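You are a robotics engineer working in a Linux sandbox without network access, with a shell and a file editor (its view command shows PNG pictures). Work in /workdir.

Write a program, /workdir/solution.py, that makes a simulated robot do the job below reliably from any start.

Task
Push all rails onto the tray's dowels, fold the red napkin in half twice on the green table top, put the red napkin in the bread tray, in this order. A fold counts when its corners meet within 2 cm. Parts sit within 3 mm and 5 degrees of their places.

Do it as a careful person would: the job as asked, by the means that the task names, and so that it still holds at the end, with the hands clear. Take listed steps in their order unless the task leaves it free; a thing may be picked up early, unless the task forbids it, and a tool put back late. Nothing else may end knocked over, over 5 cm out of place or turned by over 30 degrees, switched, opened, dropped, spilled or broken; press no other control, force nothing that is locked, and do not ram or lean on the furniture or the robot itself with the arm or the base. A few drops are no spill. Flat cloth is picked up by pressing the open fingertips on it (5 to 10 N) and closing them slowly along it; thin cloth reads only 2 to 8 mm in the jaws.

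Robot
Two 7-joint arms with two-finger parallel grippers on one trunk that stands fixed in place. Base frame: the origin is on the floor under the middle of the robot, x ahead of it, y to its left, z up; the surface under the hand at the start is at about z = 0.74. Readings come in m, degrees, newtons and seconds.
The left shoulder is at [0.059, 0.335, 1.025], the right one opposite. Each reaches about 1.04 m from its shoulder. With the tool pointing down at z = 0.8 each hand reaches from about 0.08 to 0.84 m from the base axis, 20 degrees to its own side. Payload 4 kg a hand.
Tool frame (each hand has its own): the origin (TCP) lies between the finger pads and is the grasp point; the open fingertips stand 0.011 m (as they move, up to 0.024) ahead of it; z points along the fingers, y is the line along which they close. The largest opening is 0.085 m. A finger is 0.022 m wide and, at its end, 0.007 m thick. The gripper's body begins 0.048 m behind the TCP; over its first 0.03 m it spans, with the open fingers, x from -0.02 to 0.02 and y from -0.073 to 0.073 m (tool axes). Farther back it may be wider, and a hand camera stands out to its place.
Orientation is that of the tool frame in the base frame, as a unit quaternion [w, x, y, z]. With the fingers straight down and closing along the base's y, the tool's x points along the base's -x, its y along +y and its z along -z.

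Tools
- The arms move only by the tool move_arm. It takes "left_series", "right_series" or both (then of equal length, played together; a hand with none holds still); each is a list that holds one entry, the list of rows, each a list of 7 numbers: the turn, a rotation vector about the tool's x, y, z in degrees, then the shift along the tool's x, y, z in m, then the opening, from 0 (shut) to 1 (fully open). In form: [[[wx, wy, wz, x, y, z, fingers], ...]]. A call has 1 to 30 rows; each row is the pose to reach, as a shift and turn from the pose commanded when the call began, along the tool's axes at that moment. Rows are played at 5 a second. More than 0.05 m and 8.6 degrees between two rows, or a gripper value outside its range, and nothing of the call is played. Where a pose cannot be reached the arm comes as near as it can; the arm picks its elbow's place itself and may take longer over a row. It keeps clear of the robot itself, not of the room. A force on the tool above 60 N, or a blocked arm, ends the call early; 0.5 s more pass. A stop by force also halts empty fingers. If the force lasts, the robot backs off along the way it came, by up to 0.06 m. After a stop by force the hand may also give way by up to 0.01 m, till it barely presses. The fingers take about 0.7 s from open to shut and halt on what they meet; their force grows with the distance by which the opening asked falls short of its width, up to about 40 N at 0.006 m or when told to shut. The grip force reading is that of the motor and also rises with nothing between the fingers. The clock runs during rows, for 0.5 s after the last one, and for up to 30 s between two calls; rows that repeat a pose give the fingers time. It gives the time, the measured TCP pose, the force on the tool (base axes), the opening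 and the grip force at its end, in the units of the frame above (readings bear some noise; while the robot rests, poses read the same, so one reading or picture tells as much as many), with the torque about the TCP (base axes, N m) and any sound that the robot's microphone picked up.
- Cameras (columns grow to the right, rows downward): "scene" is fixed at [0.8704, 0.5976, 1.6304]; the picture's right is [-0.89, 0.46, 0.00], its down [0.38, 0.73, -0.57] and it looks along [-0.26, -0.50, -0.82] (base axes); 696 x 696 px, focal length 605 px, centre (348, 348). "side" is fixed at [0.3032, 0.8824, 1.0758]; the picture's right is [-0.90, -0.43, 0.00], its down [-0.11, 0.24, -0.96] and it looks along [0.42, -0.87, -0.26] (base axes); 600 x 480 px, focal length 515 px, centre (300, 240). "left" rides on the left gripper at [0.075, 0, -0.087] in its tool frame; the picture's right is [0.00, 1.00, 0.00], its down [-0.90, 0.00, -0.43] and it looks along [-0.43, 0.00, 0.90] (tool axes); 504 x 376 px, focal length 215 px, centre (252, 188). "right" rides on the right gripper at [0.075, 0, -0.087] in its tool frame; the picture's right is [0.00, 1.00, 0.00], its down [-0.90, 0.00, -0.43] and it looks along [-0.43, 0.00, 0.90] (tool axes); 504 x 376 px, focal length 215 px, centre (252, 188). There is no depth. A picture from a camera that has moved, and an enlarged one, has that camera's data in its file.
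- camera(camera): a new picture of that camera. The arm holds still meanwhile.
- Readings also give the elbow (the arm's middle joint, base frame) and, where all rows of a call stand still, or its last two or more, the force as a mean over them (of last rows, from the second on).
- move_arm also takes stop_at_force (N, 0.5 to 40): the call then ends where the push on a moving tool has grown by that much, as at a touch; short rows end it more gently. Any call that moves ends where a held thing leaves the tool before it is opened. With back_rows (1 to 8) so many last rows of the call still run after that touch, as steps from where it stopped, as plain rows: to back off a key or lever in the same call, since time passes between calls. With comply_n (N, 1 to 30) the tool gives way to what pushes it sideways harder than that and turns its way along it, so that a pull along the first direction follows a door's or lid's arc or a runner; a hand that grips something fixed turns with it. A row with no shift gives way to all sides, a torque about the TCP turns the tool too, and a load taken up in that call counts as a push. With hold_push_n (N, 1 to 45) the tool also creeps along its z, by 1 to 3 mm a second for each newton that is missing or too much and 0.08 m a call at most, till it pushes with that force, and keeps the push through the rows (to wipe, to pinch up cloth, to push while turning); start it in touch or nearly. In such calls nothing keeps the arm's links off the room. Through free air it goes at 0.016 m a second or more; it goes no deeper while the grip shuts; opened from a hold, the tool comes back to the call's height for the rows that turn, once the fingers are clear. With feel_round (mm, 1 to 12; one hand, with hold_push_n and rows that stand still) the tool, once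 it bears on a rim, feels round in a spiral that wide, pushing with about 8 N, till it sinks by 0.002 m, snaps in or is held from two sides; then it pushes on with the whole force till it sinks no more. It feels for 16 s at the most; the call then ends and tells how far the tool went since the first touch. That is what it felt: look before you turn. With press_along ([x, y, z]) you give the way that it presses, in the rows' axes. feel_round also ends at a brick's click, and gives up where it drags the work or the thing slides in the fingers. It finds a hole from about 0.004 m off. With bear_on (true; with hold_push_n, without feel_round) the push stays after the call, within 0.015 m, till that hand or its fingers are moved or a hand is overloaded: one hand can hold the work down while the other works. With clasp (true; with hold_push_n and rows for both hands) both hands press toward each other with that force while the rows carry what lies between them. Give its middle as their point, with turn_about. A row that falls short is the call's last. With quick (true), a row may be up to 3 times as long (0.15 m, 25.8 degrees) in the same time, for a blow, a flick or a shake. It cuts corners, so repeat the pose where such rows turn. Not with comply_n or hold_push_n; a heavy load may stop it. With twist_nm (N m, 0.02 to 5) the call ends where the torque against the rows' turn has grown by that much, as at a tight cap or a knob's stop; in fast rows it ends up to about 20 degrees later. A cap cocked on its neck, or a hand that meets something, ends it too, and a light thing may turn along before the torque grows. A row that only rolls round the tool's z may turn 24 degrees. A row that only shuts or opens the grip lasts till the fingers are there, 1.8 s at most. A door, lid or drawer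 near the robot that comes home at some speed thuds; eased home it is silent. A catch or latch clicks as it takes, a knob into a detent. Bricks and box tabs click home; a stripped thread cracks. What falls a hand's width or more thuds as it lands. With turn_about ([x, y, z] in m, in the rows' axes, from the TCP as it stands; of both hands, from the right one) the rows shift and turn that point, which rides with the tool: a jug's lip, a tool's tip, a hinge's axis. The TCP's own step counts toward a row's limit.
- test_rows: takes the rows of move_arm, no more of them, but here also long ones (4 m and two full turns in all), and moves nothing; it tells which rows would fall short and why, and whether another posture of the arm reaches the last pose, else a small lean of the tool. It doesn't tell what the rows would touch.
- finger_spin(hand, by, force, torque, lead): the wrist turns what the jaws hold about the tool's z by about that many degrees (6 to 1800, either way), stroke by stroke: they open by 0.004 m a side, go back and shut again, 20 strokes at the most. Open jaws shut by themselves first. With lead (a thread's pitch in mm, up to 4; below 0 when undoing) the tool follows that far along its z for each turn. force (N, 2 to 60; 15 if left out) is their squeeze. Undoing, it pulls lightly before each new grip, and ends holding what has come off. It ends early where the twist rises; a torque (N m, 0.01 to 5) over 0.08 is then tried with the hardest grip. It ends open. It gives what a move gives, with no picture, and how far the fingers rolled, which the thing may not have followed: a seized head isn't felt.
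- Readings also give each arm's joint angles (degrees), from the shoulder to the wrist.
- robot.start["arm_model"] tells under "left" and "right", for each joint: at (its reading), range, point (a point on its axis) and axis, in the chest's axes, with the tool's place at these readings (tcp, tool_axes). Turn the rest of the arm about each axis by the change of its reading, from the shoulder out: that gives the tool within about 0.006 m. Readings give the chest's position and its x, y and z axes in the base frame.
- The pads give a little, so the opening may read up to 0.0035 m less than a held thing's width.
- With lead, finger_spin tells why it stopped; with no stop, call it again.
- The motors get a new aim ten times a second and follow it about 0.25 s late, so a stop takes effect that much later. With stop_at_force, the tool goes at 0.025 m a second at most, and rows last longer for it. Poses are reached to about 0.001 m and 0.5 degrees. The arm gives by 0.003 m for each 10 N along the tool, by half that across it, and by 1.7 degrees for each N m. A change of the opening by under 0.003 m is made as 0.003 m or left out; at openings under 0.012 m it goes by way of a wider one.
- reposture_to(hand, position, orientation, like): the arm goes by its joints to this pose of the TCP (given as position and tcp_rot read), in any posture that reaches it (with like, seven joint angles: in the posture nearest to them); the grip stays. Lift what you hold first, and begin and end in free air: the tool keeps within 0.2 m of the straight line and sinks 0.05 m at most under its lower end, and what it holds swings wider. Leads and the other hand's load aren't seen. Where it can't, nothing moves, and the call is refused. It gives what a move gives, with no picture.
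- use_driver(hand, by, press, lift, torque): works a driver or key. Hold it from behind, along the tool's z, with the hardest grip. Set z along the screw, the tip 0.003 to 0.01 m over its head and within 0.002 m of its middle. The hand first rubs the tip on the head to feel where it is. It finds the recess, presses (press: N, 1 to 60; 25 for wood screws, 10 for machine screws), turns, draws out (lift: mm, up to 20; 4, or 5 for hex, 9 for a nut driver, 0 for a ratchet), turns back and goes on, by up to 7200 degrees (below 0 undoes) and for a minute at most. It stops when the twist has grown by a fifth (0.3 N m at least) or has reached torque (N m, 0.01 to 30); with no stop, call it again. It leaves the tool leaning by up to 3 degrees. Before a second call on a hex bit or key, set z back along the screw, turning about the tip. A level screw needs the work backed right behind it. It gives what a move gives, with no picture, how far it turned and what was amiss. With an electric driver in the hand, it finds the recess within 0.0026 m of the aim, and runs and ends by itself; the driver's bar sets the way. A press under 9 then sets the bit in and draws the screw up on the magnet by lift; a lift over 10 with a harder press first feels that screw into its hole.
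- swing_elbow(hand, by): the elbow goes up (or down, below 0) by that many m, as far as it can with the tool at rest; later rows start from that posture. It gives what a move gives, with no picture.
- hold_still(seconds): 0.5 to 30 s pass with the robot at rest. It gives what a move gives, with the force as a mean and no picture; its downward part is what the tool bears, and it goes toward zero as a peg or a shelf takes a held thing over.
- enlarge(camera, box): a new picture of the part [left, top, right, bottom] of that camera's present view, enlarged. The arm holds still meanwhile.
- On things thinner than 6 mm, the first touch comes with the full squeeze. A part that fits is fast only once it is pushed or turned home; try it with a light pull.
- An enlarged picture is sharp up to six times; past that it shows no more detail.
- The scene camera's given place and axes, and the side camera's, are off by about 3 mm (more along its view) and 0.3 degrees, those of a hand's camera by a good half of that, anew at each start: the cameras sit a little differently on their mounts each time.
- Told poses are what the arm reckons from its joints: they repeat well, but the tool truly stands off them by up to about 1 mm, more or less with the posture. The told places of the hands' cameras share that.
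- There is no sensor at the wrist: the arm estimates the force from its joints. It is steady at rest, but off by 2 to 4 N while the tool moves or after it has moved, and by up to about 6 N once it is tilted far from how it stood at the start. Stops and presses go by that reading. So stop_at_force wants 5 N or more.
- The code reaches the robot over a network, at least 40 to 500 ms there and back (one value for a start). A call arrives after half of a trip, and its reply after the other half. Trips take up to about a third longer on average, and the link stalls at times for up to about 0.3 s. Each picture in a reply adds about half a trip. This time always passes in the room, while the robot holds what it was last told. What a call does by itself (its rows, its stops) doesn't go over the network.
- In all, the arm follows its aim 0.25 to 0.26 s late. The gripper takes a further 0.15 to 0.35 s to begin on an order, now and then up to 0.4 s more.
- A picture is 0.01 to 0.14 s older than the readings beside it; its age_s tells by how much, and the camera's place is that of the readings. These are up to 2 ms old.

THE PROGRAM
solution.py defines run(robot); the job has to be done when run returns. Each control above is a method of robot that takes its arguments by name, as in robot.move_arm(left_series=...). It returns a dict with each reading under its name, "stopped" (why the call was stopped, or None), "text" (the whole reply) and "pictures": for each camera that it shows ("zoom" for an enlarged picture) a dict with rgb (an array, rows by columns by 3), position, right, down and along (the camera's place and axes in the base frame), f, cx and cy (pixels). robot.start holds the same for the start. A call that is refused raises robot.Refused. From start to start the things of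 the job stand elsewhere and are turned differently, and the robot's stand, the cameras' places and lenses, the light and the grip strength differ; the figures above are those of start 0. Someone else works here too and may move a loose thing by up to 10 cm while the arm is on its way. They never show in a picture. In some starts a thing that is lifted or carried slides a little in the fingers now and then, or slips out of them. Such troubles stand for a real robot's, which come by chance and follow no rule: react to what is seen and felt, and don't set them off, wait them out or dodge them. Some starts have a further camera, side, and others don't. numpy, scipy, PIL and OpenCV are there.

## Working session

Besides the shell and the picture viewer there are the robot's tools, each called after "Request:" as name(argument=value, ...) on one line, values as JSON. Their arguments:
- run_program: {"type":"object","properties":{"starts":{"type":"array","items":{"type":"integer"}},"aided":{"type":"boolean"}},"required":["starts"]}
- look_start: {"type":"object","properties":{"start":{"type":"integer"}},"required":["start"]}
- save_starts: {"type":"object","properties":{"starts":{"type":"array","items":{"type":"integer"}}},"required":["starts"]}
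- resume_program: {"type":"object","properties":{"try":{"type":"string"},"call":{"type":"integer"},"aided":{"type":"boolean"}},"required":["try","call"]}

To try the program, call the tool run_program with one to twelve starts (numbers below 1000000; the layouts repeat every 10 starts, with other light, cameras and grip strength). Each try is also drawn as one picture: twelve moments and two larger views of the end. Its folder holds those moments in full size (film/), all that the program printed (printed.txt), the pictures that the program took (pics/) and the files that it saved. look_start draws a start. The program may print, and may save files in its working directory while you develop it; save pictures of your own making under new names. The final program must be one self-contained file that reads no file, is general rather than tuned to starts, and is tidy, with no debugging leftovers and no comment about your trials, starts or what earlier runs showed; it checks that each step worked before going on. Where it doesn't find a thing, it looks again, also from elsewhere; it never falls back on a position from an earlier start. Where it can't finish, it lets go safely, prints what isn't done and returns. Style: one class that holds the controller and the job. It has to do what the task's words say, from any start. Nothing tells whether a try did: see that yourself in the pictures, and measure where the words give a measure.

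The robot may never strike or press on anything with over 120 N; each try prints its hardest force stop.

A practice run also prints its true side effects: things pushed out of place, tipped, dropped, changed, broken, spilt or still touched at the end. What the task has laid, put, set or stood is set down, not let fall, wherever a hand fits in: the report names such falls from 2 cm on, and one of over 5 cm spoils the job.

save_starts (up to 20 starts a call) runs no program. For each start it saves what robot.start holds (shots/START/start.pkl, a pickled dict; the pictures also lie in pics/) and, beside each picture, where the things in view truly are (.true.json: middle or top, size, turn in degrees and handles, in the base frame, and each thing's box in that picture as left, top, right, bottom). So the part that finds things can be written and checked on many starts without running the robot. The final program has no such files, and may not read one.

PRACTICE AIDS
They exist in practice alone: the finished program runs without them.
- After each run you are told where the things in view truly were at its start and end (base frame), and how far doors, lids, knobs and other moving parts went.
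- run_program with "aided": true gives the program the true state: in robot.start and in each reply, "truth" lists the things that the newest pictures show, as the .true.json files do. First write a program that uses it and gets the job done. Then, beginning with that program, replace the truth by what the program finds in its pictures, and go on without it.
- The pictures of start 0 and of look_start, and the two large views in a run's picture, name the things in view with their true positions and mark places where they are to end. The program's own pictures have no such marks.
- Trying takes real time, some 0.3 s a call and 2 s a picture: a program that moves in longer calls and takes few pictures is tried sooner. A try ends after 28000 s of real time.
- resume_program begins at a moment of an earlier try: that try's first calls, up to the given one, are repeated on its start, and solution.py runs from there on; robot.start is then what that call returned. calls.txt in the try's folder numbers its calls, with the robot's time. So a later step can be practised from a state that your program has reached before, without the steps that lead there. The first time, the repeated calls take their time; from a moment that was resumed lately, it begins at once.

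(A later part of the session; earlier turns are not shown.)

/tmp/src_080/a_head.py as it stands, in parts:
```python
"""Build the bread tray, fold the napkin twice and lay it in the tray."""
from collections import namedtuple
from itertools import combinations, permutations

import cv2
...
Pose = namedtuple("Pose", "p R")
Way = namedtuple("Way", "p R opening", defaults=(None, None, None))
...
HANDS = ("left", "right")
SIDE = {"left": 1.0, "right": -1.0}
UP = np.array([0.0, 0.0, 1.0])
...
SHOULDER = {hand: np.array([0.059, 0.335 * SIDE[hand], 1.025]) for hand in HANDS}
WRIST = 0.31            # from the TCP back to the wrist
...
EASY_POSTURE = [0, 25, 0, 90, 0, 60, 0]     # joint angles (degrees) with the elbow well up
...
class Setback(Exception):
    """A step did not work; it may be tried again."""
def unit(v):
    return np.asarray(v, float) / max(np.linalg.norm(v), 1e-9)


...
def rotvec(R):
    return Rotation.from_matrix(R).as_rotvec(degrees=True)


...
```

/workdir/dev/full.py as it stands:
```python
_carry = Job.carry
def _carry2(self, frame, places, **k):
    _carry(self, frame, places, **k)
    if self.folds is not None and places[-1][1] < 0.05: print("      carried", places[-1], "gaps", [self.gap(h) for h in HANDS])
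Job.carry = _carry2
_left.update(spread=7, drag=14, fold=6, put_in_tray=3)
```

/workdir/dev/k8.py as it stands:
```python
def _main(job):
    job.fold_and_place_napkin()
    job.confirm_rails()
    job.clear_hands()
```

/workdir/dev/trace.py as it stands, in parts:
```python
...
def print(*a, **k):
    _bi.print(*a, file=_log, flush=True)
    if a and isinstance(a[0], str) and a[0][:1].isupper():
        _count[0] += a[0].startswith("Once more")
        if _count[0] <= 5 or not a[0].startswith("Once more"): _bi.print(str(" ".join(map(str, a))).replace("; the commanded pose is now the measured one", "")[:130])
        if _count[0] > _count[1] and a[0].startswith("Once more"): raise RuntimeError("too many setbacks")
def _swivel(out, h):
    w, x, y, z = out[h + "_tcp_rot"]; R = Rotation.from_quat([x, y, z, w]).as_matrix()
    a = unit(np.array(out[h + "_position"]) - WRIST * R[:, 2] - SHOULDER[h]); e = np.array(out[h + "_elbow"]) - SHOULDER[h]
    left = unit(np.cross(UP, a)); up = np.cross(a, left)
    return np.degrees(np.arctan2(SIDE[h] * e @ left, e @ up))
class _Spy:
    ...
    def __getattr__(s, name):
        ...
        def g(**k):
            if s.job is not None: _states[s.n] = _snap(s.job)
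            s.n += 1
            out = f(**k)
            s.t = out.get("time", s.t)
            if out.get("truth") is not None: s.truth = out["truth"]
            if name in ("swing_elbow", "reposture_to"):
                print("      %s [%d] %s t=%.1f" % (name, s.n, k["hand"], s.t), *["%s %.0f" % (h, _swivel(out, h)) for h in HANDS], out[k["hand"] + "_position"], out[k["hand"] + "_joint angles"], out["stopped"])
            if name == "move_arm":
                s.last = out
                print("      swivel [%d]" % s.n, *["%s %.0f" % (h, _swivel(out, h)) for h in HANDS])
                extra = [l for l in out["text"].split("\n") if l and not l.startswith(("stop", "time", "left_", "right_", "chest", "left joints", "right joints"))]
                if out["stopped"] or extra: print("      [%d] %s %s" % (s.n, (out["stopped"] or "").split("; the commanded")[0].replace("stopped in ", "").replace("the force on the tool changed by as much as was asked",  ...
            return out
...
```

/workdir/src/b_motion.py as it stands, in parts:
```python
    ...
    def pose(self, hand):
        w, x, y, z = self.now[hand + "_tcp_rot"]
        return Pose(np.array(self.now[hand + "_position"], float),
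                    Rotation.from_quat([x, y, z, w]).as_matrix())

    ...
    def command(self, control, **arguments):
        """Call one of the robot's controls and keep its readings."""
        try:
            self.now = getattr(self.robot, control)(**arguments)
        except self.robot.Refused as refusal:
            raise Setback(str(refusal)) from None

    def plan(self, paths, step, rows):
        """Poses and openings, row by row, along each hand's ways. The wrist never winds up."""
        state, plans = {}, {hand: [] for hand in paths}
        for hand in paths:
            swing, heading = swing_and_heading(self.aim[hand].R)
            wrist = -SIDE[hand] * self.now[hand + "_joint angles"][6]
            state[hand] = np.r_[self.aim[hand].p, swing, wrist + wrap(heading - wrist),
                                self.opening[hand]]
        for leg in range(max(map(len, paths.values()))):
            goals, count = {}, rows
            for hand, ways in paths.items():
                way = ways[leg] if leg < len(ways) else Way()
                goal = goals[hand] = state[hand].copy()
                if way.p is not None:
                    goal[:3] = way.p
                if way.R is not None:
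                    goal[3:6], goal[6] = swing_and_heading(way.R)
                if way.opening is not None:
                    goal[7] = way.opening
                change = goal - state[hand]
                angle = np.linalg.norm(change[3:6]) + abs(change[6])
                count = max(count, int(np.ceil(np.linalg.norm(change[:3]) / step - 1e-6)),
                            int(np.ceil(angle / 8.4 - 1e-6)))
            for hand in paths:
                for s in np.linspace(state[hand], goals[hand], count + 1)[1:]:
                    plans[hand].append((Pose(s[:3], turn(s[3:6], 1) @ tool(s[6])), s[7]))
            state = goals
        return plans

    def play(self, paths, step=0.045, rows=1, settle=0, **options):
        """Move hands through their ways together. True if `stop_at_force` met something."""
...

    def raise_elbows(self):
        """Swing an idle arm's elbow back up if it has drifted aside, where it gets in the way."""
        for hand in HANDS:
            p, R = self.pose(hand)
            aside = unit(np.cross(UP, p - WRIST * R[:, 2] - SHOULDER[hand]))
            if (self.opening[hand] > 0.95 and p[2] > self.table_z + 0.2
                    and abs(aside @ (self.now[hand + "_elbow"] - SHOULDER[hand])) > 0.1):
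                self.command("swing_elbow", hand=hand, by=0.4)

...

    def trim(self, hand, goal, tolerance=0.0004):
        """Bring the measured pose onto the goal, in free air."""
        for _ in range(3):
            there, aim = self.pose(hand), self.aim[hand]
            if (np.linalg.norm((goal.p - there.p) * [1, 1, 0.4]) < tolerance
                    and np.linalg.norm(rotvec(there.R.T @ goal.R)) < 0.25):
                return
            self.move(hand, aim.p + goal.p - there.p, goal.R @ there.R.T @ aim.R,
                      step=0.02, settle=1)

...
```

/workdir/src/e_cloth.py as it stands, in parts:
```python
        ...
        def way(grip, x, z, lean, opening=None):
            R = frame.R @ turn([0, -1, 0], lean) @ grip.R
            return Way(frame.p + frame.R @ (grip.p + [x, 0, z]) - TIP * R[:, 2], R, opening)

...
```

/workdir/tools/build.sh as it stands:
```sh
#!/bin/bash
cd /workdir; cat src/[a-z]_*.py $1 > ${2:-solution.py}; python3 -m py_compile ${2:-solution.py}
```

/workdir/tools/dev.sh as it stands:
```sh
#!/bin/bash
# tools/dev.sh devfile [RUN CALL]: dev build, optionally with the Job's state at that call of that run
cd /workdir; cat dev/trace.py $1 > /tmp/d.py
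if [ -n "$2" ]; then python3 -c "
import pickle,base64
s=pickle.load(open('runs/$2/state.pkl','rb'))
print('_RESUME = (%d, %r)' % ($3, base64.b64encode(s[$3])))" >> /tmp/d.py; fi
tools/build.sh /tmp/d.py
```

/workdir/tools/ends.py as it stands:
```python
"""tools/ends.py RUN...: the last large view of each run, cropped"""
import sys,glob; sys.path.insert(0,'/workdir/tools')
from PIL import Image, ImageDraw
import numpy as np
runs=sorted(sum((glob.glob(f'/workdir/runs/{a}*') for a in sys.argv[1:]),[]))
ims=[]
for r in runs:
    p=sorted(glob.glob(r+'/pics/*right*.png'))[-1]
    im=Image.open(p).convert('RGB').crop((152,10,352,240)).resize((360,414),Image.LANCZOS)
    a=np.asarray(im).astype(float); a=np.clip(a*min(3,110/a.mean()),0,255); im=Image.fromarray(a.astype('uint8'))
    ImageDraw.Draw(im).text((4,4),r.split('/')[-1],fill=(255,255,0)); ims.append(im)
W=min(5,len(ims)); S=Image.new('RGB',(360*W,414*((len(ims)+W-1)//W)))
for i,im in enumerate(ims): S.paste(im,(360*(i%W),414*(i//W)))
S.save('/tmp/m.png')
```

```bash
cd /workdir; cut -c1-220 runs/082_start106/log.txt | head -50
```

```text
      swivel [302] left -85 right -9
      [302]  ['right hand out of reach, approached as far as the arm can: row 5 (row 5: the arm would meet the other arm; short by 0.033 m and 3.0 degrees)']
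      swing_elbow [303] left t=500.9 left -13 right -9 [0.5598, 0.3599, 1.0193] [31.7, 14.2, 45.8, 105.0, -22.6, 42.1, 25.0] None
      swivel [304] left -13 right -8
< view_napkin = view [call 305 cpu 0.2]
   sides [0.162 0.164] fill 0.98 folds 2
   napkin [[634,-82,741],[637,-79,745],[640,-77,744],[634,-81,743]] open 0.27 pairs [2 3 4 5 7 8]
< lies_in_tray = False [call 305 cpu 0.0]
> put_in_tray (P([0.4795 0.     0.74  ]|[-0.  0.  0.]), 0.1620)  [call 305 t=502]
  > scoop (P([0.4795 0.     0.74  ]|[-0.  0.  0.]), 0.1620, {right: 0.0000}, -11)  [call 305 t=502]
      swivel [306] left -13 right -40
      swivel [308] left -13 right -47
      swivel [309] left -13 right -47
      swivel [310] left -13 right -48
      swivel [311] left -13 right -47
     gaps [0.0852, 0.0027] {right: P([ 0.0231 -0.0001  0.    ]|[-90.2 -11.  180. ])}
      swivel [312] left -13 right -42
      swivel [313] left -13 right -24
      swivel [314] left -13 right -15
      swivel [315] left -13 right -19
      misfit scene 0.0000
      swivel [317] left -13 right -31
      swivel [318] left -13 right -32
      elbow [0.3988, -0.342, 1.2731] [-0.8, 53.2, 41.3, 73.0, 123.0, -71.6, -131.6] [0.0, 2.2, -0.9]
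      swivel [319] left -13 right -26
      swing_elbow [320] right t=534.4 left -13 right -14 [0.5969, -0.3701, 1.0146] [21.9, 18.9, 37.3, 98.7, 155.8, -43.6, -153.9] None
< view_napkin = view [call 321 cpu 0.1]
   sides [0.1707 0.1721] fill 0.97 folds 2
   napkin [[757,-295,753],[752,-293,758],[750,-289,758],[755,-293,756]] open 0.26 pairs [ 3  4  4  6  7 10]
    < fit_body = (P([ 0.7127 -0.3711  0.747 ]|[-2.  0.  0.]), [1.1707 1.4878 2.2985 1.7761]) [call 321 cpu 0.1]
  < track_tray = True [call 321 cpu 0.1]
     tray P([ 0.7127 -0.3711  0.747 ]|[-2.  0.  0.]) err mm [ 0.7 -0.1] true yaw -92.0 tilt 0 table_z 0.7400
< lies_in_tray = True [call 321 cpu 0.1]
      swivel [322] left -13 right -14
  < fit_body = (P([ 0.712  -0.3713  0.747 ]|[-2.  0.  0.]), [1.1585 1.4512 2.2985 2.    ]) [call 323 cpu 0.1]
< track_tray = True [call 323 cpu 0.1]
   tray P([ 0.712  -0.3713  0.747 ]|[-2.  0.  0.]) err mm [ 0.  -0.3] true yaw -92.0 tilt 0 table_z 0.7400
  < find_hole = [200.4776  17.3782] [call 323 cpu 0.0]
  < find_hole = [312.6981  21.8542] [call 323 cpu 0.0]
  < find_hole = [198.5301  64.6656] [call 323 cpu 0.0]
  < find_hole = [310.5677  68.9362] [call 323 cpu 0.0]
  < find_hole = [192.5641 223.0702] [call 323 cpu 0.0]
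  < find_hole = [303.6883 227.3919] [call 323 cpu 0.0]
  < find_hole = [331.1761 205.273 ] [call 323 cpu 0.0]
  < find_hole = [338.2958  46.8607] [call 323 cpu 0.0]
  < find_hole = [166.5314 198.021 ] [call 323 cpu 0.0]
  < find_hole = [172.422   39.8825] [call 323 cpu 0.0]
  < fit_body = (P([ 0.712  -0.3714  0.747 ]|[-2.1  0.   0. ]), [1.1585 1.4512 2.2836 1.9552]) [call 323 cpu 0.1]
< check_slots = None [call 323 cpu 0.1]
   seated ['far', 'divider', 'near', 'right', 'left']
```

View /workdir/runs/082_start106/film.png

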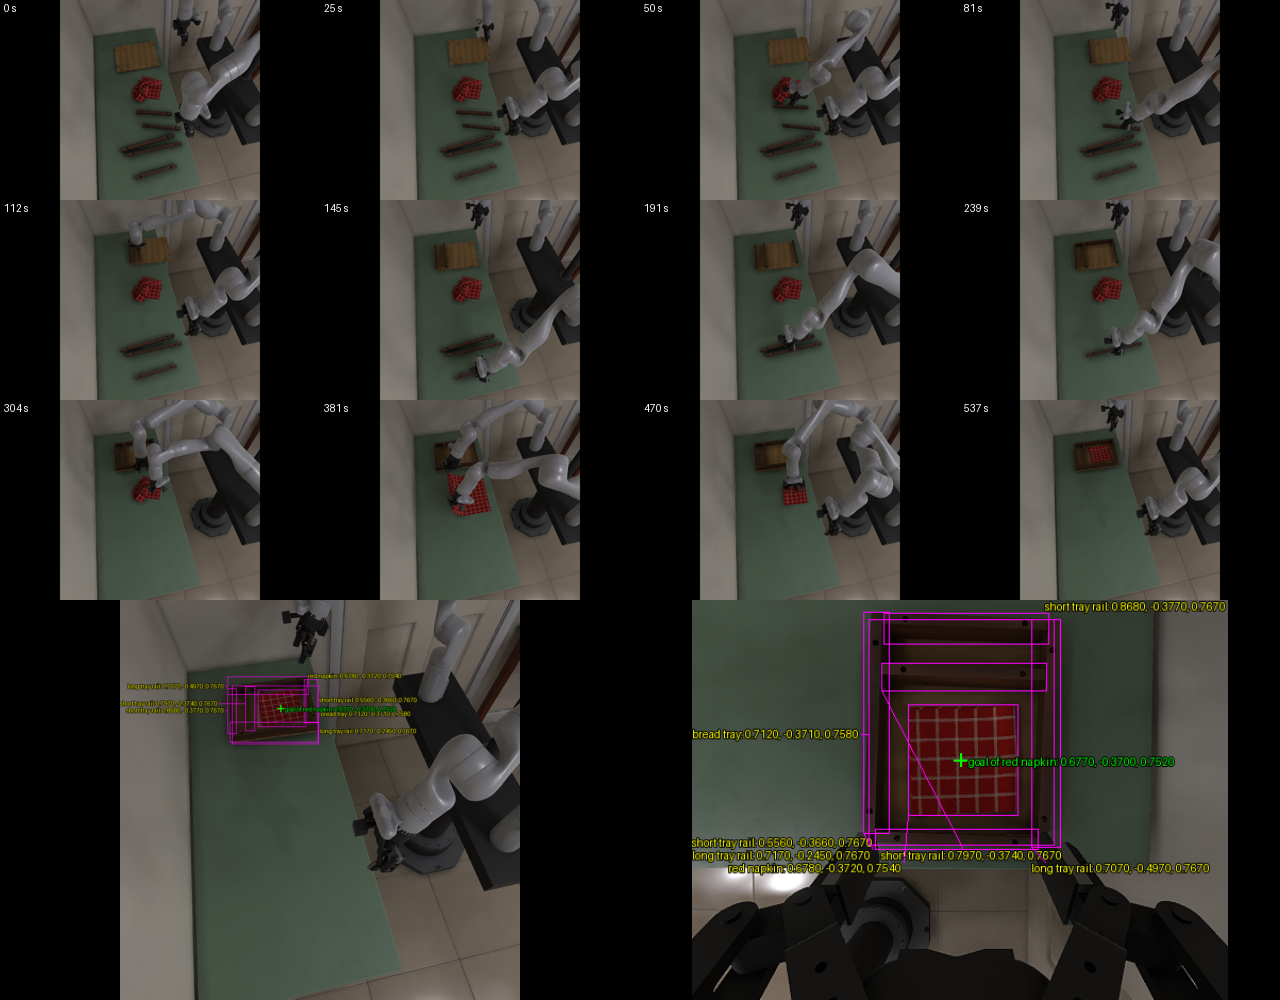

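```bash
cd /workdir; python3 - <<'E'
p='src/b_motion.py'; s=open(p).read()
old=s[s.index("    def raise_elbows("):s.index("    def trim(")]
new='''    def reposture(self, hand, goal):
        """Take an empty, raised hand to a pose by the arm's joints, into an easy posture."""
        x, y, z, w = map(float, Rotation.from_matrix(goal.R).as_quat())
        self.command("reposture_to", hand=hand, position=[*map(float, goal.p)],
                     orientation=[w, x, y, z], like=EASY_POSTURE)
        self.aim[hand] = self.pose(hand)

    def ease_arm(self, hand):
        """Turn a flipped wrist back, or raise an elbow that has drifted aside, if there is a way."""
        p, R = self.pose(hand)
        aside = unit(np.cross(UP, p - WRIST * R[:, 2] - SHOULDER[hand]))
        with suppress(Setback):
            if self.now[hand + "_joint angles"][5] < 0:
                self.reposture(hand, self.aim[hand])
            elif abs(aside @ (self.now[hand + "_elbow"] - SHOULDER[hand])) > 0.1:
                self.command("swing_elbow", hand=hand, by=0.4)

    def travel(self, paths, **options):
        """Move through free air and make sure that the hands arrive; idle arms are eased.

        An empty, raised hand that is held up twice goes on by a change of the arm's posture.
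        """
        for attempt in range(3):
            self.play(paths, **options)
            for hand in HANDS:
                if self.opening[hand] > 0.95 and self.aim[hand].p[2] > self.table_z + 0.2:
                    self.ease_arm(hand)
            short = {}
            for hand, ways in paths.items():
                goal = Pose(*(next((way[i] for way in ways[::-1] if way[i] is not None),
                                   self.aim[hand][i]) for i in (0, 1)))
                there = self.aim[hand] if False else self.pose(hand)
                if (np.linalg.norm(there.p - goal.p) > 0.004
                        or np.linalg.norm(rotvec(there.R.T @ goal.R)) > 1.5):
                    self.aim[hand], short[hand] = there, [Way(*goal)]
                    if (attempt == 1 and self.opening[hand] > 0.1
                            and min(there.p[2], goal.p[2]) > self.table_z + 0.09):
                        self.reposture(hand, goal)
            if not short:
                return
            paths = short
        raise Setback("the %s hand does not get to its place" % " and ".join(paths))

'''.replace("self.aim[hand] if False else ","")
s=s.replace(old,new)
old='''            wrist = -SIDE[hand] * self.now[hand + "_joint angles"][6]
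'''
new='''            bend, roll = self.now[hand + "_joint angles"][5:]
            wrist = -SIDE[hand] * roll if bend > 0 else 0.0
'''
assert old in s; s=s.replace(old,new)
open(p,'w').write(s)
p='src/a_head.py'; s=open(p).read()
s=s.replace("from collections import namedtuple\n","from collections import namedtuple\nfrom contextlib import suppress\n"); open(p,'w').write(s)
p='dev/trace.py'; s=open(p).read()
s=s.replace('''*["%s %.0f" % (h, _swivel(out, h)) for h in HANDS])
                extra''','''*["%s %.0f" % (h, _swivel(out, h)) for h in HANDS], *[out[h + "_joint angles"][4:] for h in HANDS])
                extra''')
s=s.replace('''            out = f(**k)
''','''            try: out = f(**k)
            except s.Refused as e:
                print("      refused [%d]" % s.n, name, e); raise
''')
open(p,'w').write(s)
E
tools/dev.sh dev/k8.py 081_start106 301
```

```text
(no output)
```

Request:
resume_program(try="081_start106", call=301, aided=true)

```text
start 106: the program ran to its end; ended at 546 s after 23 calls; force stops 0; side effects: none; picture: runs/083_start106/film.png
truly, at the start (base frame, m): short tray rail middle [0.667, 0.16, 0.755], turned -16.0 degrees; short tray rail middle [0.724, 0.508, 0.755], turned -177.0 degrees; short tray rail middle [0.641, 0.263, 0.755], turned -17.0 degrees; long tray rail middle [0.741, 0.343, 0.755], turned 4.0 degrees; long tray rail middle [0.71, 0.387, 0.755], turned 0.0 degrees; red napkin middle [0.696, -0.03, 0.758], its own corners [[0.727, -0.005, 0.741], [0.767, -0.067, 0.759], [0.688, -0.164, 0.741], [0.616, 0.062, 0.741]], 32% lying open; green table top top [0.77, -0.03, 0.74], turned -90.0 degrees; bread tray inside top [0.675, -0.365, 0.752], turned -90.0 degrees
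truly, at the end (base frame, m): short tray rail middle [0.868, -0.377, 0.767], turned -92.0 degrees; short tray rail middle [0.556, -0.366, 0.767], turned 88.0 degrees; short tray rail middle [0.797, -0.374, 0.767], turned -92.0 degrees; long tray rail middle [0.707, -0.497, 0.767], turned -2.0 degrees; long tray rail middle [0.717, -0.245, 0.767], turned -2.0 degrees; red napkin middle [0.679, -0.37, 0.754], its own corners [[0.76, -0.295, 0.753], [0.754, -0.293, 0.757], [0.753, -0.289, 0.757], [0.758, -0.293, 0.756]], 26% lying open; green table top top [0.77, -0.03, 0.74], turned -90.0 degrees; bread tray inside top [0.677, -0.37, 0.752], turned -92.0 degrees; bread tray middle [0.712, -0.371, 0.758], turned -92.0 degrees
END call 324 t 545.6
```

```bash
cd /workdir; grep -v "find_hole\|fit_body" runs/083_start106/log.txt | cut -c1-220 | head -40
```

```text
      swivel [302] left -85 right -9 [-76.0, 93.3, 66.6] [3.7, 48.3, -43.1]
      [302]  ['right hand out of reach, approached as far as the arm can: row 5 (row 5: the arm would meet the other arm; short by 0.033 m and 3.0 degrees)']
      swing_elbow [303] left t=500.7 left -13 right -9 [0.5598, 0.3598, 1.0193] [31.6, 14.1, 45.6, 105.0, -22.5, 42.0, 24.9] None
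      swivel [304] left -13 right -8 [-22.6, 42.1, 24.9] [13.2, 49.8, -52.9]
< view_napkin = view [call 305 cpu 0.1]
   sides [0.162 0.162] fill 0.98 folds 2
   napkin [[634,-82,741],[637,-79,745],[640,-77,744],[634,-81,743]] open 0.27 pairs [2 3 4 5 7 8]
< lies_in_tray = False [call 305 cpu 0.0]
> put_in_tray (P([ 0.4795 -0.0015  0.74  ]|[-0.  0.  0.]), 0.1630)  [call 305 t=502]
  > scoop (P([ 0.4795 -0.0015  0.74  ]|[-0.  0.  0.]), 0.1630, {right: 0.0000}, -11)  [call 305 t=502]
      swivel [306] left -13 right -39 [-22.5, 42.2, 24.8] [16.0, 19.4, -172.0]
      swivel [308] left -13 right -47 [-22.5, 42.2, 24.8] [-8.7, 11.3, -157.3]
      swivel [309] left -13 right -46 [-22.5, 42.2, 24.8] [-7.2, 13.6, -153.0]
      swivel [310] left -13 right -48 [-22.5, 42.2, 24.8] [-9.7, 12.1, -155.4]
      swivel [311] left -13 right -47 [-22.5, 42.2, 24.8] [-8.5, 15.0, -152.9]
     gaps [0.0852, 0.0027] {right: P([ 0.0231 -0.0001  0.    ]|[ -90.2  -11.  -180. ])}
      swivel [312] left -13 right -42 [-22.5, 42.2, 24.8] [-6.2, 21.2, -147.3]
      swivel [313] left -13 right -23 [-22.5, 42.2, 24.8] [15.7, -24.5, -121.4]
      swivel [314] left -13 right -16 [-22.5, 42.2, 24.8] [70.8, -44.9, -115.0]
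      swivel [315] left -13 right -20 [-22.4, 42.2, 24.8] [110.7, -70.0, -125.7]
      misfit scene 0.0000
      swivel [317] left -13 right -32 [-22.4, 42.2, 24.8] [118.6, -65.1, -128.1]
      swivel [318] left -13 right -33 [-22.4, 42.2, 24.8] [122.4, -72.1, -131.4]
      elbow [0.4, -0.3411, 1.273] [-0.6, 53.3, 42.0, 72.9, 122.4, -72.1, -131.4] [-0.7, 1.7, 1.0]
      swivel [319] left -13 right -26 [-22.5, 42.3, 24.8] [141.1, -49.0, -141.8]
      reposture_to [320] right t=542.8 left -13 right -4 [0.597, -0.3707, 1.0157] [3.6, 16.8, 12.5, 98.2, -10.6, 40.8, 14.0] None
< view_napkin = view [call 321 cpu 0.1]
   sides [0.17  0.172] fill 0.97 folds 2
   napkin [[760,-295,753],[754,-293,757],[753,-289,757],[758,-293,756]] open 0.26 pairs [ 4  4  4  6  7 10]
  < track_tray = True [call 321 cpu 0.1]
     tray P([ 0.7112 -0.3715  0.747 ]|[-1.9  0.   0. ]) err mm [-0.8 -0.5] true yaw -92.0 tilt 0 table_z 0.7400
< lies_in_tray = True [call 321 cpu 0.1]
      swivel [322] left -13 right -4 [-22.5, 42.3, 24.8] [-10.3, 37.6, 14.2]
< track_tray = True [call 323 cpu 0.1]
   tray P([ 0.7117 -0.3715  0.747 ]|[-2.  0.  0.]) err mm [-0.3 -0.5] true yaw -92.0 tilt 0 table_z 0.7400
< check_slots = None [call 323 cpu 0.1]
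   seated ['far', 'divider', 'near', 'right', 'left']
   true: [('s', [0.868, -0.377, 0.767], -92.0, 0), ('s', [0.556, -0.366, 0.767], 88.0, 0), ('s', [0.797, -0.374, 0.767], -92.0, 0), ('l', [0.707, -0.497, 0.767], -2.0, 0), ('l', [0.717, -0.245, 0.767], -2.0, 0)]
      swivel [324] left -13 right -4 [-22.5, 42.3, 24.8] [-10.3, 37.6, 14.1]
END call 324 t 545.6
```

```bash
cd /workdir; tools/dev.sh dev/full.py
```

```text
(no output)
```

Request:
run_program(starts=[120,121,122,123,124,125,126,127,128,129,134,136], aided=true)

```text
start 120: the program ran to its end; ended at 490 s after 307 calls; force stops 0; side effects: none; picture: runs/084_start120/film.png
truly, at the start (base frame, m): short tray rail middle [0.644, 0.134, 0.755], turned 4.0 degrees; short tray rail middle [0.663, 0.295, 0.755], turned -179.0 degrees; short tray rail middle [0.706, 0.21, 0.755], turned 12.0 degrees; long tray rail middle [0.709, 0.053, 0.755], turned 8.0 degrees; long tray rail middle [0.765, 0.38, 0.755], turned 3.0 degrees; red napkin middle [0.696, -0.08, 0.758], its own corners [[0.727, -0.055, 0.741], [0.767, -0.117, 0.759], [0.688, -0.214, 0.741], [0.616, 0.012, 0.741]], 32% lying open; green table top top [0.77, -0.08, 0.74], turned -90.0 degrees; bread tray inside top [0.675, -0.415, 0.752], turned -90.0 degrees
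truly, at the end (base frame, m): short tray rail middle [0.867, -0.427, 0.767], turned -92.0 degrees; short tray rail middle [0.556, -0.416, 0.767], turned 88.0 degrees; short tray rail middle [0.796, -0.424, 0.767], turned -92.0 degrees; long tray rail middle [0.707, -0.547, 0.767], turned -2.0 degrees; long tray rail middle [0.715, -0.296, 0.767], turned -2.0 degrees; red napkin middle [0.675, -0.417, 0.754], its own corners [[0.757, -0.343, 0.753], [0.749, -0.338, 0.758], [0.751, -0.336, 0.757], [0.755, -0.341, 0.754]], 27% lying open; green table top top [0.77, -0.08, 0.74], turned -90.0 degrees; bread tray inside top [0.676, -0.421, 0.752], turned -92.0 degrees; bread tray middle [0.711, -0.422, 0.758], turned -92.0 degrees
Once more: the rail has been moved
The rails are on their dowels, and the folded napkin lies in the tray.
END call 307 t 490.0

start 121: the program ran to its end; ended at 643 s after 403 calls; force stops 0; side effects: none; picture: runs/084_start121/film.png
truly, at the start (base frame, m): short tray rail middle [0.658, 0.085, 0.755], turned -162.0 degrees; short tray rail middle [0.747, 0.191, 0.755], turned 179.0 degrees; short tray rail middle [0.71, 0.241, 0.755], turned 0.0 degrees; long tray rail middle [0.72, 0.303, 0.755], turned -8.0 degrees; long tray rail middle [0.691, 0.423, 0.755], turned -13.0 degrees; red napkin middle [0.696, -0.08, 0.758], its own corners [[0.727, -0.055, 0.741], [0.767, -0.117, 0.759], [0.688, -0.214, 0.741], [0.616, 0.012, 0.741]], 32% lying open; green table top top [0.77, -0.08, 0.74], turned -90.0 degrees; bread tray inside top [0.675, -0.415, 0.752], turned -90.0 degrees
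truly, at the end (base frame, m): short tray rail middle [0.866, -0.422, 0.767], turned 90.0 degrees; short tray rail middle [0.795, -0.422, 0.767], turned 90.0 degrees; short tray rail middle [0.555, -0.422, 0.767], turned -90.0 degrees; long tray rail middle [0.711, -0.548, 0.767], turned 0.0 degrees; long tray rail middle [0.71, -0.296, 0.767], turned 0.0 degrees; red napkin middle [0.672, -0.418, 0.754], its own corners [[0.749, -0.341, 0.753], [0.743, -0.337, 0.758], [0.744, -0.335, 0.757], [0.748, -0.338, 0.753]], 26% lying open; green table top top [0.77, -0.08, 0.74], turned -90.0 degrees; bread tray inside top [0.675, -0.422, 0.752], turned -90.0 degrees; bread tray middle [0.711, -0.422, 0.758], turned -90.0 degrees
The rails are on their dowels, and the folded napkin lies in the tray.
END call 403 t 642.8

start 122: the program ran to its end; ended at 583 s after 319 calls; force stops 0; side effects: none; picture: runs/084_start122/film.png
truly, at the start (base frame, m): short tray rail middle [0.731, 0.133, 0.755], turned 172.0 degrees; short tray rail middle [0.701, 0.193, 0.755], turned 5.0 degrees; short tray rail middle [0.691, 0.261, 0.755], turned 3.0 degrees; long tray rail middle [0.739, 0.313, 0.755], turned -2.0 degrees; long tray rail middle [0.78, 0.397, 0.755], turned 9.0 degrees; red napkin middle [0.689, -0.113, 0.753], its own corners [[0.724, -0.092, 0.74], [0.78, -0.139, 0.757], [0.687, -0.262, 0.741], [0.578, -0.015, 0.741]], 38% lying open; green table top top [0.77, -0.08, 0.74], turned -90.0 degrees; bread tray inside top [0.675, -0.415, 0.752], turned -90.0 degrees
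truly, at the end (base frame, m): short tray rail middle [0.795, -0.42, 0.767], turned 89.0 degrees; short tray rail middle [0.866, -0.421, 0.767], turned -91.0 degrees; short tray rail middle [0.554, -0.416, 0.767], turned -91.0 degrees; long tray rail middle [0.708, -0.545, 0.767], turned -1.0 degrees; long tray rail middle [0.712, -0.293, 0.767], turned -1.0 degrees; red napkin middle [0.674, -0.421, 0.756], its own corners [[0.757, -0.341, 0.753], [0.747, -0.343, 0.757], [0.745, -0.34, 0.757], [0.752, -0.352, 0.754]], 25% lying open; green table top top [0.77, -0.08, 0.74], turned -90.0 degrees; bread tray inside top [0.674, -0.418, 0.752], turned -91.0 degrees; bread tray middle [0.71, -0.419, 0.758], turned -91.0 degrees
The rails are on their dowels, and the folded napkin lies in the tray.
END call 319 t 582.7

start 123: the program ran to its end; ended at 896 s after 469 calls; force stops 0; side effects: none; picture: runs/084_start123/film.png
truly, at the start (base frame, m): short tray rail middle [0.714, 0.057, 0.755], turned 26.0 degrees; short tray rail middle [0.641, 0.372, 0.755], turned -151.0 degrees; short tray rail middle [0.694, 0.165, 0.755], turned 12.0 degrees; long tray rail middle [0.701, 0.235, 0.755], turned -4.0 degrees; long tray rail middle [0.726, 0.281, 0.755], turned -1.0 degrees; red napkin middle [0.696, -0.13, 0.758], its own corners [[0.727, -0.105, 0.741], [0.767, -0.167, 0.759], [0.688, -0.264, 0.741], [0.616, -0.038, 0.741]], 32% lying open; bread tray inside top [0.675, -0.465, 0.752], turned -90.0 degrees; bread tray middle [0.71, -0.465, 0.758], turned -90.0 degrees
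truly, at the end (base frame, m): short tray rail middle [0.869, -0.478, 0.767], turned -93.0 degrees; short tray rail middle [0.557, -0.466, 0.767], turned 88.0 degrees; short tray rail middle [0.798, -0.475, 0.767], turned -93.0 degrees; long tray rail middle [0.708, -0.597, 0.767], turned -2.0 degrees; long tray rail middle [0.719, -0.346, 0.767], turned -2.0 degrees; red napkin middle [0.681, -0.467, 0.755], its own corners [[0.757, -0.39, 0.759], [0.757, -0.392, 0.762], [0.766, -0.397, 0.754], [0.766, -0.395, 0.76]], 26% lying open; green table top top [0.77, -0.13, 0.74], turned -90.0 degrees; bread tray inside top [0.678, -0.47, 0.752], turned -92.0 degrees; bread tray middle [0.713, -0.472, 0.758], turned -92.0 degrees
Once more: the jaws did not close on the rail
Once more: the lower edge does not lie flat
The rails are on their dowels, and the folded napkin lies in the tray.
END call 469 t 896.1

start 124: the program ran to its end; ended at 637 s after 346 calls; force stops 0; side effects: none; picture: runs/084_start124/film.png
truly, at the start (base frame, m): short tray rail middle [0.707, -0.051, 0.755], turned -1.0 degrees; short tray rail middle [0.811, 0.026, 0.755], turned 6.0 degrees; short tray rail middle [0.693, 0.123, 0.755], turned -167.0 degrees; long tray rail middle [0.71, 0.189, 0.755], turned 0.0 degrees; long tray rail middle [0.777, 0.321, 0.755], turned 2.0 degrees; red napkin middle [0.634, -0.218, 0.755], its own corners [[0.674, -0.182, 0.741], [0.724, -0.252, 0.76], [0.641, -0.31, 0.741], [0.537, -0.122, 0.742]], 36% lying open; green table top top [0.77, -0.18, 0.74], turned -90.0 degrees; bread tray inside top [0.675, -0.515, 0.752], turned -90.0 degrees
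truly, at the end (base frame, m): short tray rail middle [0.867, -0.526, 0.767], turned -92.0 degrees; short tray rail middle [0.556, -0.515, 0.767], turned -92.0 degrees; short tray rail middle [0.796, -0.524, 0.767], turned 88.0 degrees; long tray rail middle [0.707, -0.646, 0.767], turned -2.0 degrees; long tray rail middle [0.716, -0.395, 0.767], turned -2.0 degrees; red napkin middle [0.677, -0.514, 0.754], its own corners [[0.758, -0.442, 0.753], [0.752, -0.437, 0.757], [0.753, -0.435, 0.756], [0.758, -0.439, 0.755]], 26% lying open; green table top top [0.77, -0.18, 0.74], turned -90.0 degrees; bread tray inside top [0.676, -0.519, 0.752], turned -92.0 degrees; bread tray middle [0.712, -0.521, 0.758], turned -92.0 degrees
Once more: stopped in row 8 (left hand): the held thing left the tool
The rails are on their dowels, and the folded napkin lies in the tray.
END call 346 t 637.1

start 125: the program ran to its end; ended at 586 s after 314 calls; force stops 0; side effects: none; picture: runs/084_start125/film.png
truly, at the start (base frame, m): short tray rail middle [0.709, 0.079, 0.755], turned 175.0 degrees; short tray rail middle [0.717, 0.154, 0.755], turned 12.0 degrees; short tray rail middle [0.645, 0.233, 0.755], turned 3.0 degrees; long tray rail middle [0.736, 0.31, 0.755], turned -7.0 degrees; long tray rail middle [0.739, 0.38, 0.755], turned 176.0 degrees; red napkin middle [0.696, -0.08, 0.758], its own corners [[0.727, -0.055, 0.741], [0.767, -0.117, 0.759], [0.688, -0.214, 0.741], [0.616, 0.012, 0.741]], 32% lying open; green table top top [0.77, -0.08, 0.74], turned -90.0 degrees; bread tray inside top [0.675, -0.415, 0.752], turned -90.0 degrees
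truly, at the end (base frame, m): short tray rail middle [0.865, -0.423, 0.767], turned 88.0 degrees; short tray rail middle [0.795, -0.422, 0.767], turned -92.0 degrees; short tray rail middle [0.553, -0.415, 0.767], turned -91.0 degrees; long tray rail middle [0.707, -0.546, 0.767], turned -1.0 degrees; long tray rail middle [0.712, -0.294, 0.767], turned 179.0 degrees; red napkin middle [0.675, -0.416, 0.754], its own corners [[0.76, -0.345, 0.753], [0.752, -0.341, 0.756], [0.75, -0.337, 0.756], [0.758, -0.343, 0.754]], 26% lying open; green table top top [0.77, -0.08, 0.74], turned -90.0 degrees; bread tray inside top [0.674, -0.419, 0.752], turned -91.0 degrees; bread tray middle [0.71, -0.419, 0.758], turned -91.0 degrees
Once more: the rail has been moved
The rails are on their dowels, and the folded napkin lies in the tray.
END call 314 t 585.9

start 126: the program ran to its end; ended at 624 s after 337 calls; force stops 0; side effects: none; picture: runs/084_start126/film.png
truly, at the start (base frame, m): short tray rail middle [0.667, 0.16, 0.755], turned -16.0 degrees; short tray rail middle [0.724, 0.508, 0.755], turned -177.0 degrees; short tray rail middle [0.641, 0.263, 0.755], turned -17.0 degrees; long tray rail middle [0.741, 0.343, 0.755], turned 4.0 degrees; long tray rail middle [0.71, 0.387, 0.755], turned 0.0 degrees; red napkin middle [0.696, -0.03, 0.758], its own corners [[0.727, -0.005, 0.741], [0.767, -0.067, 0.759], [0.688, -0.164, 0.741], [0.616, 0.062, 0.741]], 32% lying open; green table top top [0.77, -0.03, 0.74], turned -90.0 degrees; bread tray inside top [0.675, -0.365, 0.752], turned -90.0 degrees
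truly, at the end (base frame, m): short tray rail middle [0.869, -0.379, 0.767], turned -93.0 degrees; short tray rail middle [0.558, -0.363, 0.767], turned 87.0 degrees; short tray rail middle [0.798, -0.376, 0.767], turned -93.0 degrees; long tray rail middle [0.708, -0.497, 0.767], turned -3.0 degrees; long tray rail middle [0.72, -0.246, 0.767], turned -3.0 degrees; red napkin middle [0.682, -0.369, 0.754], its own corners [[0.764, -0.296, 0.753], [0.757, -0.291, 0.757], [0.758, -0.289, 0.756], [0.764, -0.294, 0.754]], 27% lying open; green table top top [0.77, -0.03, 0.74], turned -90.0 degrees; bread tray inside top [0.678, -0.37, 0.752], turned -93.0 degrees; bread tray middle [0.714, -0.371, 0.758], turned -93.0 degrees
Once more: stopped in row 4 (left hand): the held thing left the tool
Once more: stopped in row 16 (left hand): the held thing left the tool
The rails are on their dowels, and the folded napkin lies in the tray.
END call 337 t 624.1

start 127: the program ran to its end; ended at 568 s after 302 calls; force stops 0; side effects: none; picture: runs/084_start127/film.png
truly, at the start (base frame, m): short tray rail middle [0.693, 0.104, 0.755], turned 164.0 degrees; short tray rail middle [0.675, 0.19, 0.755], turned -2.0 degrees; short tray rail middle [0.747, 0.251, 0.755], turned -2.0 degrees; long tray rail middle [0.733, 0.306, 0.755], turned 4.0 degrees; long tray rail middle [0.815, 0.382, 0.755], turned -7.0 degrees; red napkin middle [0.659, -0.129, 0.753], its own corners [[0.69, -0.109, 0.741], [0.746, -0.174, 0.756], [0.667, -0.251, 0.742], [0.57, -0.011, 0.741]], 35% lying open; green table top top [0.77, -0.08, 0.74], turned -90.0 degrees; bread tray inside top [0.675, -0.415, 0.752], turned -90.0 degrees; bread tray middle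 [0.71, -0.415, 0.758], turned -90.0 degrees
truly, at the end (base frame, m): short tray rail middle [0.867, -0.422, 0.767], turned 88.0 degrees; short tray rail middle [0.796, -0.419, 0.767], turned -92.0 degrees; short tray rail middle [0.555, -0.412, 0.767], turned -92.0 degrees; long tray rail middle [0.707, -0.543, 0.767], turned -2.0 degrees; long tray rail middle [0.714, -0.291, 0.767], turned -2.0 degrees; red napkin middle [0.676, -0.415, 0.754], its own corners [[0.755, -0.338, 0.753], [0.75, -0.338, 0.757], [0.749, -0.334, 0.757], [0.753, -0.336, 0.754]], 26% lying open; green table top top [0.77, -0.08, 0.74], turned -90.0 degrees; bread tray inside top [0.675, -0.416, 0.752], turned -92.0 degrees; bread tray middle [0.71, -0.417, 0.758], turned -92.0 degrees
The rails are on their dowels, and the folded napkin lies in the tray.
END call 302 t 568.2

start 128: the program ran to its end; ended at 546 s after 307 calls; force stops 0; side effects: none; picture: runs/084_start128/film.png
truly, at the start (base frame, m): short tray rail middle [0.71, 0.095, 0.755], turned 0.0 degrees; short tray rail middle [0.72, 0.144, 0.755], turned -171.0 degrees; short tray rail middle [0.688, 0.043, 0.755], turned -9.0 degrees; long tray rail middle [0.752, 0.25, 0.755], turned -5.0 degrees; long tray rail middle [0.729, 0.364, 0.755], turned 176.0 degrees; red napkin middle [0.696, -0.13, 0.758], its own corners [[0.727, -0.105, 0.741], [0.767, -0.167, 0.759], [0.688, -0.264, 0.741], [0.616, -0.038, 0.741]], 32% lying open; green table top top [0.77, -0.13, 0.74], turned -90.0 degrees; bread tray inside top [0.675, -0.465, 0.752], turned -90.0 degrees; bread tray middle [0.71, -0.465, 0.758], turned -90.0 degrees
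truly, at the end (base frame, m): short tray rail middle [0.796, -0.472, 0.767], turned -92.0 degrees; short tray rail middle [0.556, -0.464, 0.767], turned 88.0 degrees; short tray rail middle [0.867, -0.475, 0.767], turned -92.0 degrees; long tray rail middle [0.707, -0.595, 0.767], turned -2.0 degrees; long tray rail middle [0.716, -0.343, 0.767], turned 178.0 degrees; red napkin middle [0.678, -0.465, 0.754], its own corners [[0.757, -0.388, 0.753], [0.755, -0.387, 0.757], [0.754, -0.385, 0.757], [0.752, -0.386, 0.755]], 25% lying open; green table top top [0.77, -0.13, 0.74], turned -90.0 degrees; bread tray inside top [0.676, -0.468, 0.752], turned -92.0 degrees; bread tray middle [0.711, -0.469, 0.758], turned -92.0 degrees
Once more: no long rail stands at the free place
The rails are on their dowels, and the folded napkin lies in the tray.
END call 307 t 546.4

start 129: the program ran to its end; ended at 518 s after 290 calls; force stops 0; side effects: none; picture: runs/084_start129/film.png
truly, at the start (base frame, m): short tray rail middle [0.71, 0.145, 0.755], turned 0.0 degrees; short tray rail middle [0.691, 0.04, 0.755], turned -176.0 degrees; short tray rail middle [0.672, 0.185, 0.755], turned -2.0 degrees; long tray rail middle [0.744, 0.265, 0.755], turned -6.0 degrees; long tray rail middle [0.692, 0.431, 0.755], turned -175.0 degrees; red napkin middle [0.696, -0.126, 0.754], its own corners [[0.732, -0.104, 0.741], [0.778, -0.134, 0.766], [0.67, -0.257, 0.741], [0.6, -0.018, 0.741]], 37% lying open; green table top top [0.77, -0.08, 0.74], turned -90.0 degrees; bread tray inside top [0.675, -0.415, 0.752], turned -90.0 degrees
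truly, at the end (base frame, m): short tray rail middle [0.796, -0.421, 0.767], turned -91.0 degrees; short tray rail middle [0.867, -0.423, 0.767], turned 89.0 degrees; short tray rail middle [0.556, -0.415, 0.767], turned -91.0 degrees; long tray rail middle [0.709, -0.545, 0.767], turned -1.0 degrees; long tray rail middle [0.714, -0.293, 0.767], turned 179.0 degrees; red napkin middle [0.676, -0.416, 0.754], its own corners [[0.755, -0.34, 0.753], [0.749, -0.338, 0.756], [0.751, -0.336, 0.754], [0.754, -0.337, 0.754]], 26% lying open; green table top top [0.77, -0.08, 0.74], turned -90.0 degrees; bread tray inside top [0.676, -0.418, 0.752], turned -91.0 degrees; bread tray middle [0.712, -0.419, 0.758], turned -91.0 degrees
The rails are on their dowels, and the folded napkin lies in the tray.
END call 290 t 518.1

start 134: the program ran to its end; ended at 617 s after 350 calls; force stops 0; side effects: none; picture: runs/084_start134/film.png
truly, at the start (base frame, m): short tray rail middle [0.707, -0.051, 0.755], turned -1.0 degrees; short tray rail middle [0.811, 0.026, 0.755], turned 6.0 degrees; short tray rail middle [0.693, 0.123, 0.755], turned -167.0 degrees; long tray rail middle [0.71, 0.189, 0.755], turned 0.0 degrees; long tray rail middle [0.777, 0.321, 0.755], turned 2.0 degrees; red napkin middle [0.634, -0.218, 0.755], its own corners [[0.674, -0.182, 0.741], [0.724, -0.252, 0.76], [0.641, -0.31, 0.741], [0.537, -0.122, 0.742]], 36% lying open; green table top top [0.77, -0.18, 0.74], turned -90.0 degrees; bread tray inside top [0.675, -0.515, 0.752], turned -90.0 degrees; bread tray middle [0.71, -0.515, 0.758], turned -90.0 degrees
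truly, at the end (base frame, m): short tray rail middle [0.868, -0.522, 0.767], turned -91.0 degrees; short tray rail middle [0.557, -0.517, 0.767], turned -91.0 degrees; short tray rail middle [0.797, -0.521, 0.767], turned 89.0 degrees; long tray rail middle [0.711, -0.645, 0.767], turned -1.0 degrees; long tray rail middle [0.714, -0.393, 0.767], turned -1.0 degrees; red napkin middle [0.676, -0.518, 0.755], its own corners [[0.748, -0.437, 0.754], [0.748, -0.436, 0.754], [0.75, -0.436, 0.755], [0.752, -0.438, 0.753]], 26% lying open; green table top top [0.77, -0.18, 0.74], turned -90.0 degrees; bread tray inside top [0.677, -0.519, 0.752], turned -91.0 degrees; bread tray middle [0.712, -0.519, 0.758], turned -91.0 degrees
Once more: stopped in row 7 (right hand): the held thing left the tool
Once more: the fingers felt nothing under them
The rails are on their dowels, and the folded napkin lies in the tray.
END call 350 t 616.5

start 136: the program ran to its end; ended at 564 s after 314 calls; force stops 0; side effects: none; picture: runs/084_start136/film.png
truly, at the start (base frame, m): short tray rail middle [0.667, 0.16, 0.755], turned -16.0 degrees; short tray rail middle [0.724, 0.508, 0.755], turned -177.0 degrees; short tray rail middle [0.641, 0.263, 0.755], turned -17.0 degrees; long tray rail middle [0.741, 0.343, 0.755], turned 4.0 degrees; long tray rail middle [0.71, 0.387, 0.755], turned 0.0 degrees; red napkin middle [0.696, -0.03, 0.758], its own corners [[0.727, -0.005, 0.741], [0.767, -0.067, 0.759], [0.688, -0.164, 0.741], [0.616, 0.062, 0.741]], 32% lying open; green table top top [0.77, -0.03, 0.74], turned -90.0 degrees; bread tray inside top [0.675, -0.365, 0.752], turned -90.0 degrees; bread tray middle [0.71, -0.365, 0.758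], turned -90.0 degrees
truly, at the end (base frame, m): short tray rail middle [0.868, -0.376, 0.767], turned -92.0 degrees; short tray rail middle [0.556, -0.365, 0.767], turned 88.0 degrees; short tray rail middle [0.797, -0.373, 0.767], turned -92.0 degrees; long tray rail middle [0.707, -0.496, 0.767], turned -2.0 degrees; long tray rail middle [0.717, -0.245, 0.767], turned -2.0 degrees; red napkin middle [0.675, -0.373, 0.755], its own corners [[0.755, -0.299, 0.753], [0.751, -0.293, 0.756], [0.75, -0.291, 0.756], [0.753, -0.296, 0.753]], 26% lying open; green table top top [0.77, -0.03, 0.74], turned -90.0 degrees; bread tray inside top [0.677, -0.369, 0.752], turned -92.0 degrees; bread tray middle [0.712, -0.37, 0.758], turned -92.0 degrees
The rails are on their dowels, and the folded napkin lies in the tray.
END call 314 t 563.7
```

```bash
cd /workdir; cp -r src /tmp/src_084; tools/build.sh "" /workdir/solution_084.py; for d in runs/084_*; do echo ${d#runs/084_start} reach:$(grep -c "out of reach" $d/log.txt) swing:$(grep -c "swing_elbow" $d/log.txt) repost:$(grep -c "reposture_to" $d/log.txt) refused:$(grep -c "refused" $d/log.txt) $(grep swivel $d/log.txt | awk '{if($4<lmin)lmin=$4; if($6<rmin)rmin=$6; if($4>lmax)lmax=$4; if($6>rmax)rmax=$6} END{print "L",lmin,lmax,"R",rmin,rmax}') $(grep -o "^> \(spread\|drape\|drag\|fold\|put_in_tray\)" $d/log.txt | cut -c3- | tr '\n' ' '); done
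```

```text
120 reach:0 swing:1 repost:2 refused:0 L -34 74 R -47 35 drape spread drag fold drag drag fold drag drag put_in_tray
121 reach:0 swing:1 repost:2 refused:0 L -48 72 R -49 28 drape spread drag fold drag drag fold drag drag put_in_tray
122 reach:0 swing:0 repost:2 refused:0 L -39 70 R -48 23 drape spread drag fold drag drag fold drag drag put_in_tray
123 reach:0 swing:2 repost:3 refused:0 L -42 72 R -47 32 drape spread drag fold drag drag drag fold drag drape spread drape spread drape spread drape spread drag fold drag drag fold drag drag put_in_tray
124 reach:0 swing:4 repost:1 refused:0 L -33 60 R -48 34 drape spread drape spread drape spread drag fold drag drag fold drag drag put_in_tray
125 reach:0 swing:2 repost:1 refused:0 L -82 5 R -48 28 drape spread drag fold drag drag fold drag drag put_in_tray
126 reach:0 swing:0 repost:2 refused:0 L -59 71 R -48 24 drape spread drag fold drag drag fold drag drag put_in_tray
127 reach:0 swing:2 repost:2 refused:0 L -33 72 R -48 32 drape spread drag fold drag drag fold drag drag put_in_tray
128 reach:0 swing:3 repost:2 refused:0 L -40 72 R -48 37 drape spread drag fold drag drag fold drag drag put_in_tray
129 reach:0 swing:2 repost:1 refused:0 L -77 16 R -48 30 drape spread drag fold drag drag fold drag drag put_in_tray
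134 reach:0 swing:3 repost:2 refused:0 L -39 72 R -47 35 drape spread drape spread spread drag fold drag drag fold drag drag put_in_tray
136 reach:0 swing:0 repost:2 refused:0 L -54 60 R -49 24 drape spread drag fold drag drag fold drag drag put_in_tray
```

```bash
cd /workdir; python3 tools/ends.py 084 2>&1 | tail -3; cat tools/naps.py | head -30
```

```text
"""tools/naps.py RUN [first] [count]: top views at each view_napkin, with the true corners"""
import sys,re,ast; sys.path.insert(0,'/workdir/tools')
from show import *
run=os.path.basename(glob.glob(f'/workdir/runs/{sys.argv[1]}*')[0]); a=int(sys.argv[2]) if len(sys.argv)>2 else 0; n=int(sys.argv[3]) if len(sys.argv)>3 else 12
L=open(f'/workdir/runs/{run}/log.txt').read().split('\n'); ims=[];lab=[]
for i,l in enumerate(L):
    m=re.match(r' *< view_napkin.*call (\d+)',l)
    if m: 
        t=re.search(r'napkin (\[\[.*\]\])',L[i+2]); ims.append((int(m[1]),np.array(ast.literal_eval(t[1]))/1000 if t else []))
out=[]
for call,t in ims[a:a+n]:
    v=viz.load(pic(run,call)); x0,y0=0.46,v['position'][1]-0.22
    im=np.ascontiguousarray(viz.gain(viz.top(v,0.742,x0,x0+0.46,y0,y0+0.44,0.00125)))
    for p in t: cv2.circle(im,(int((p[1]-y0)*800),int((p[0]-x0)*800)),4,(255,255,0),1)
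    out.append(im[::-1,::-1]); lab.append(call)
viz.sheet(out,'/tmp/m.png',min(len(out),5),None,lab)
```

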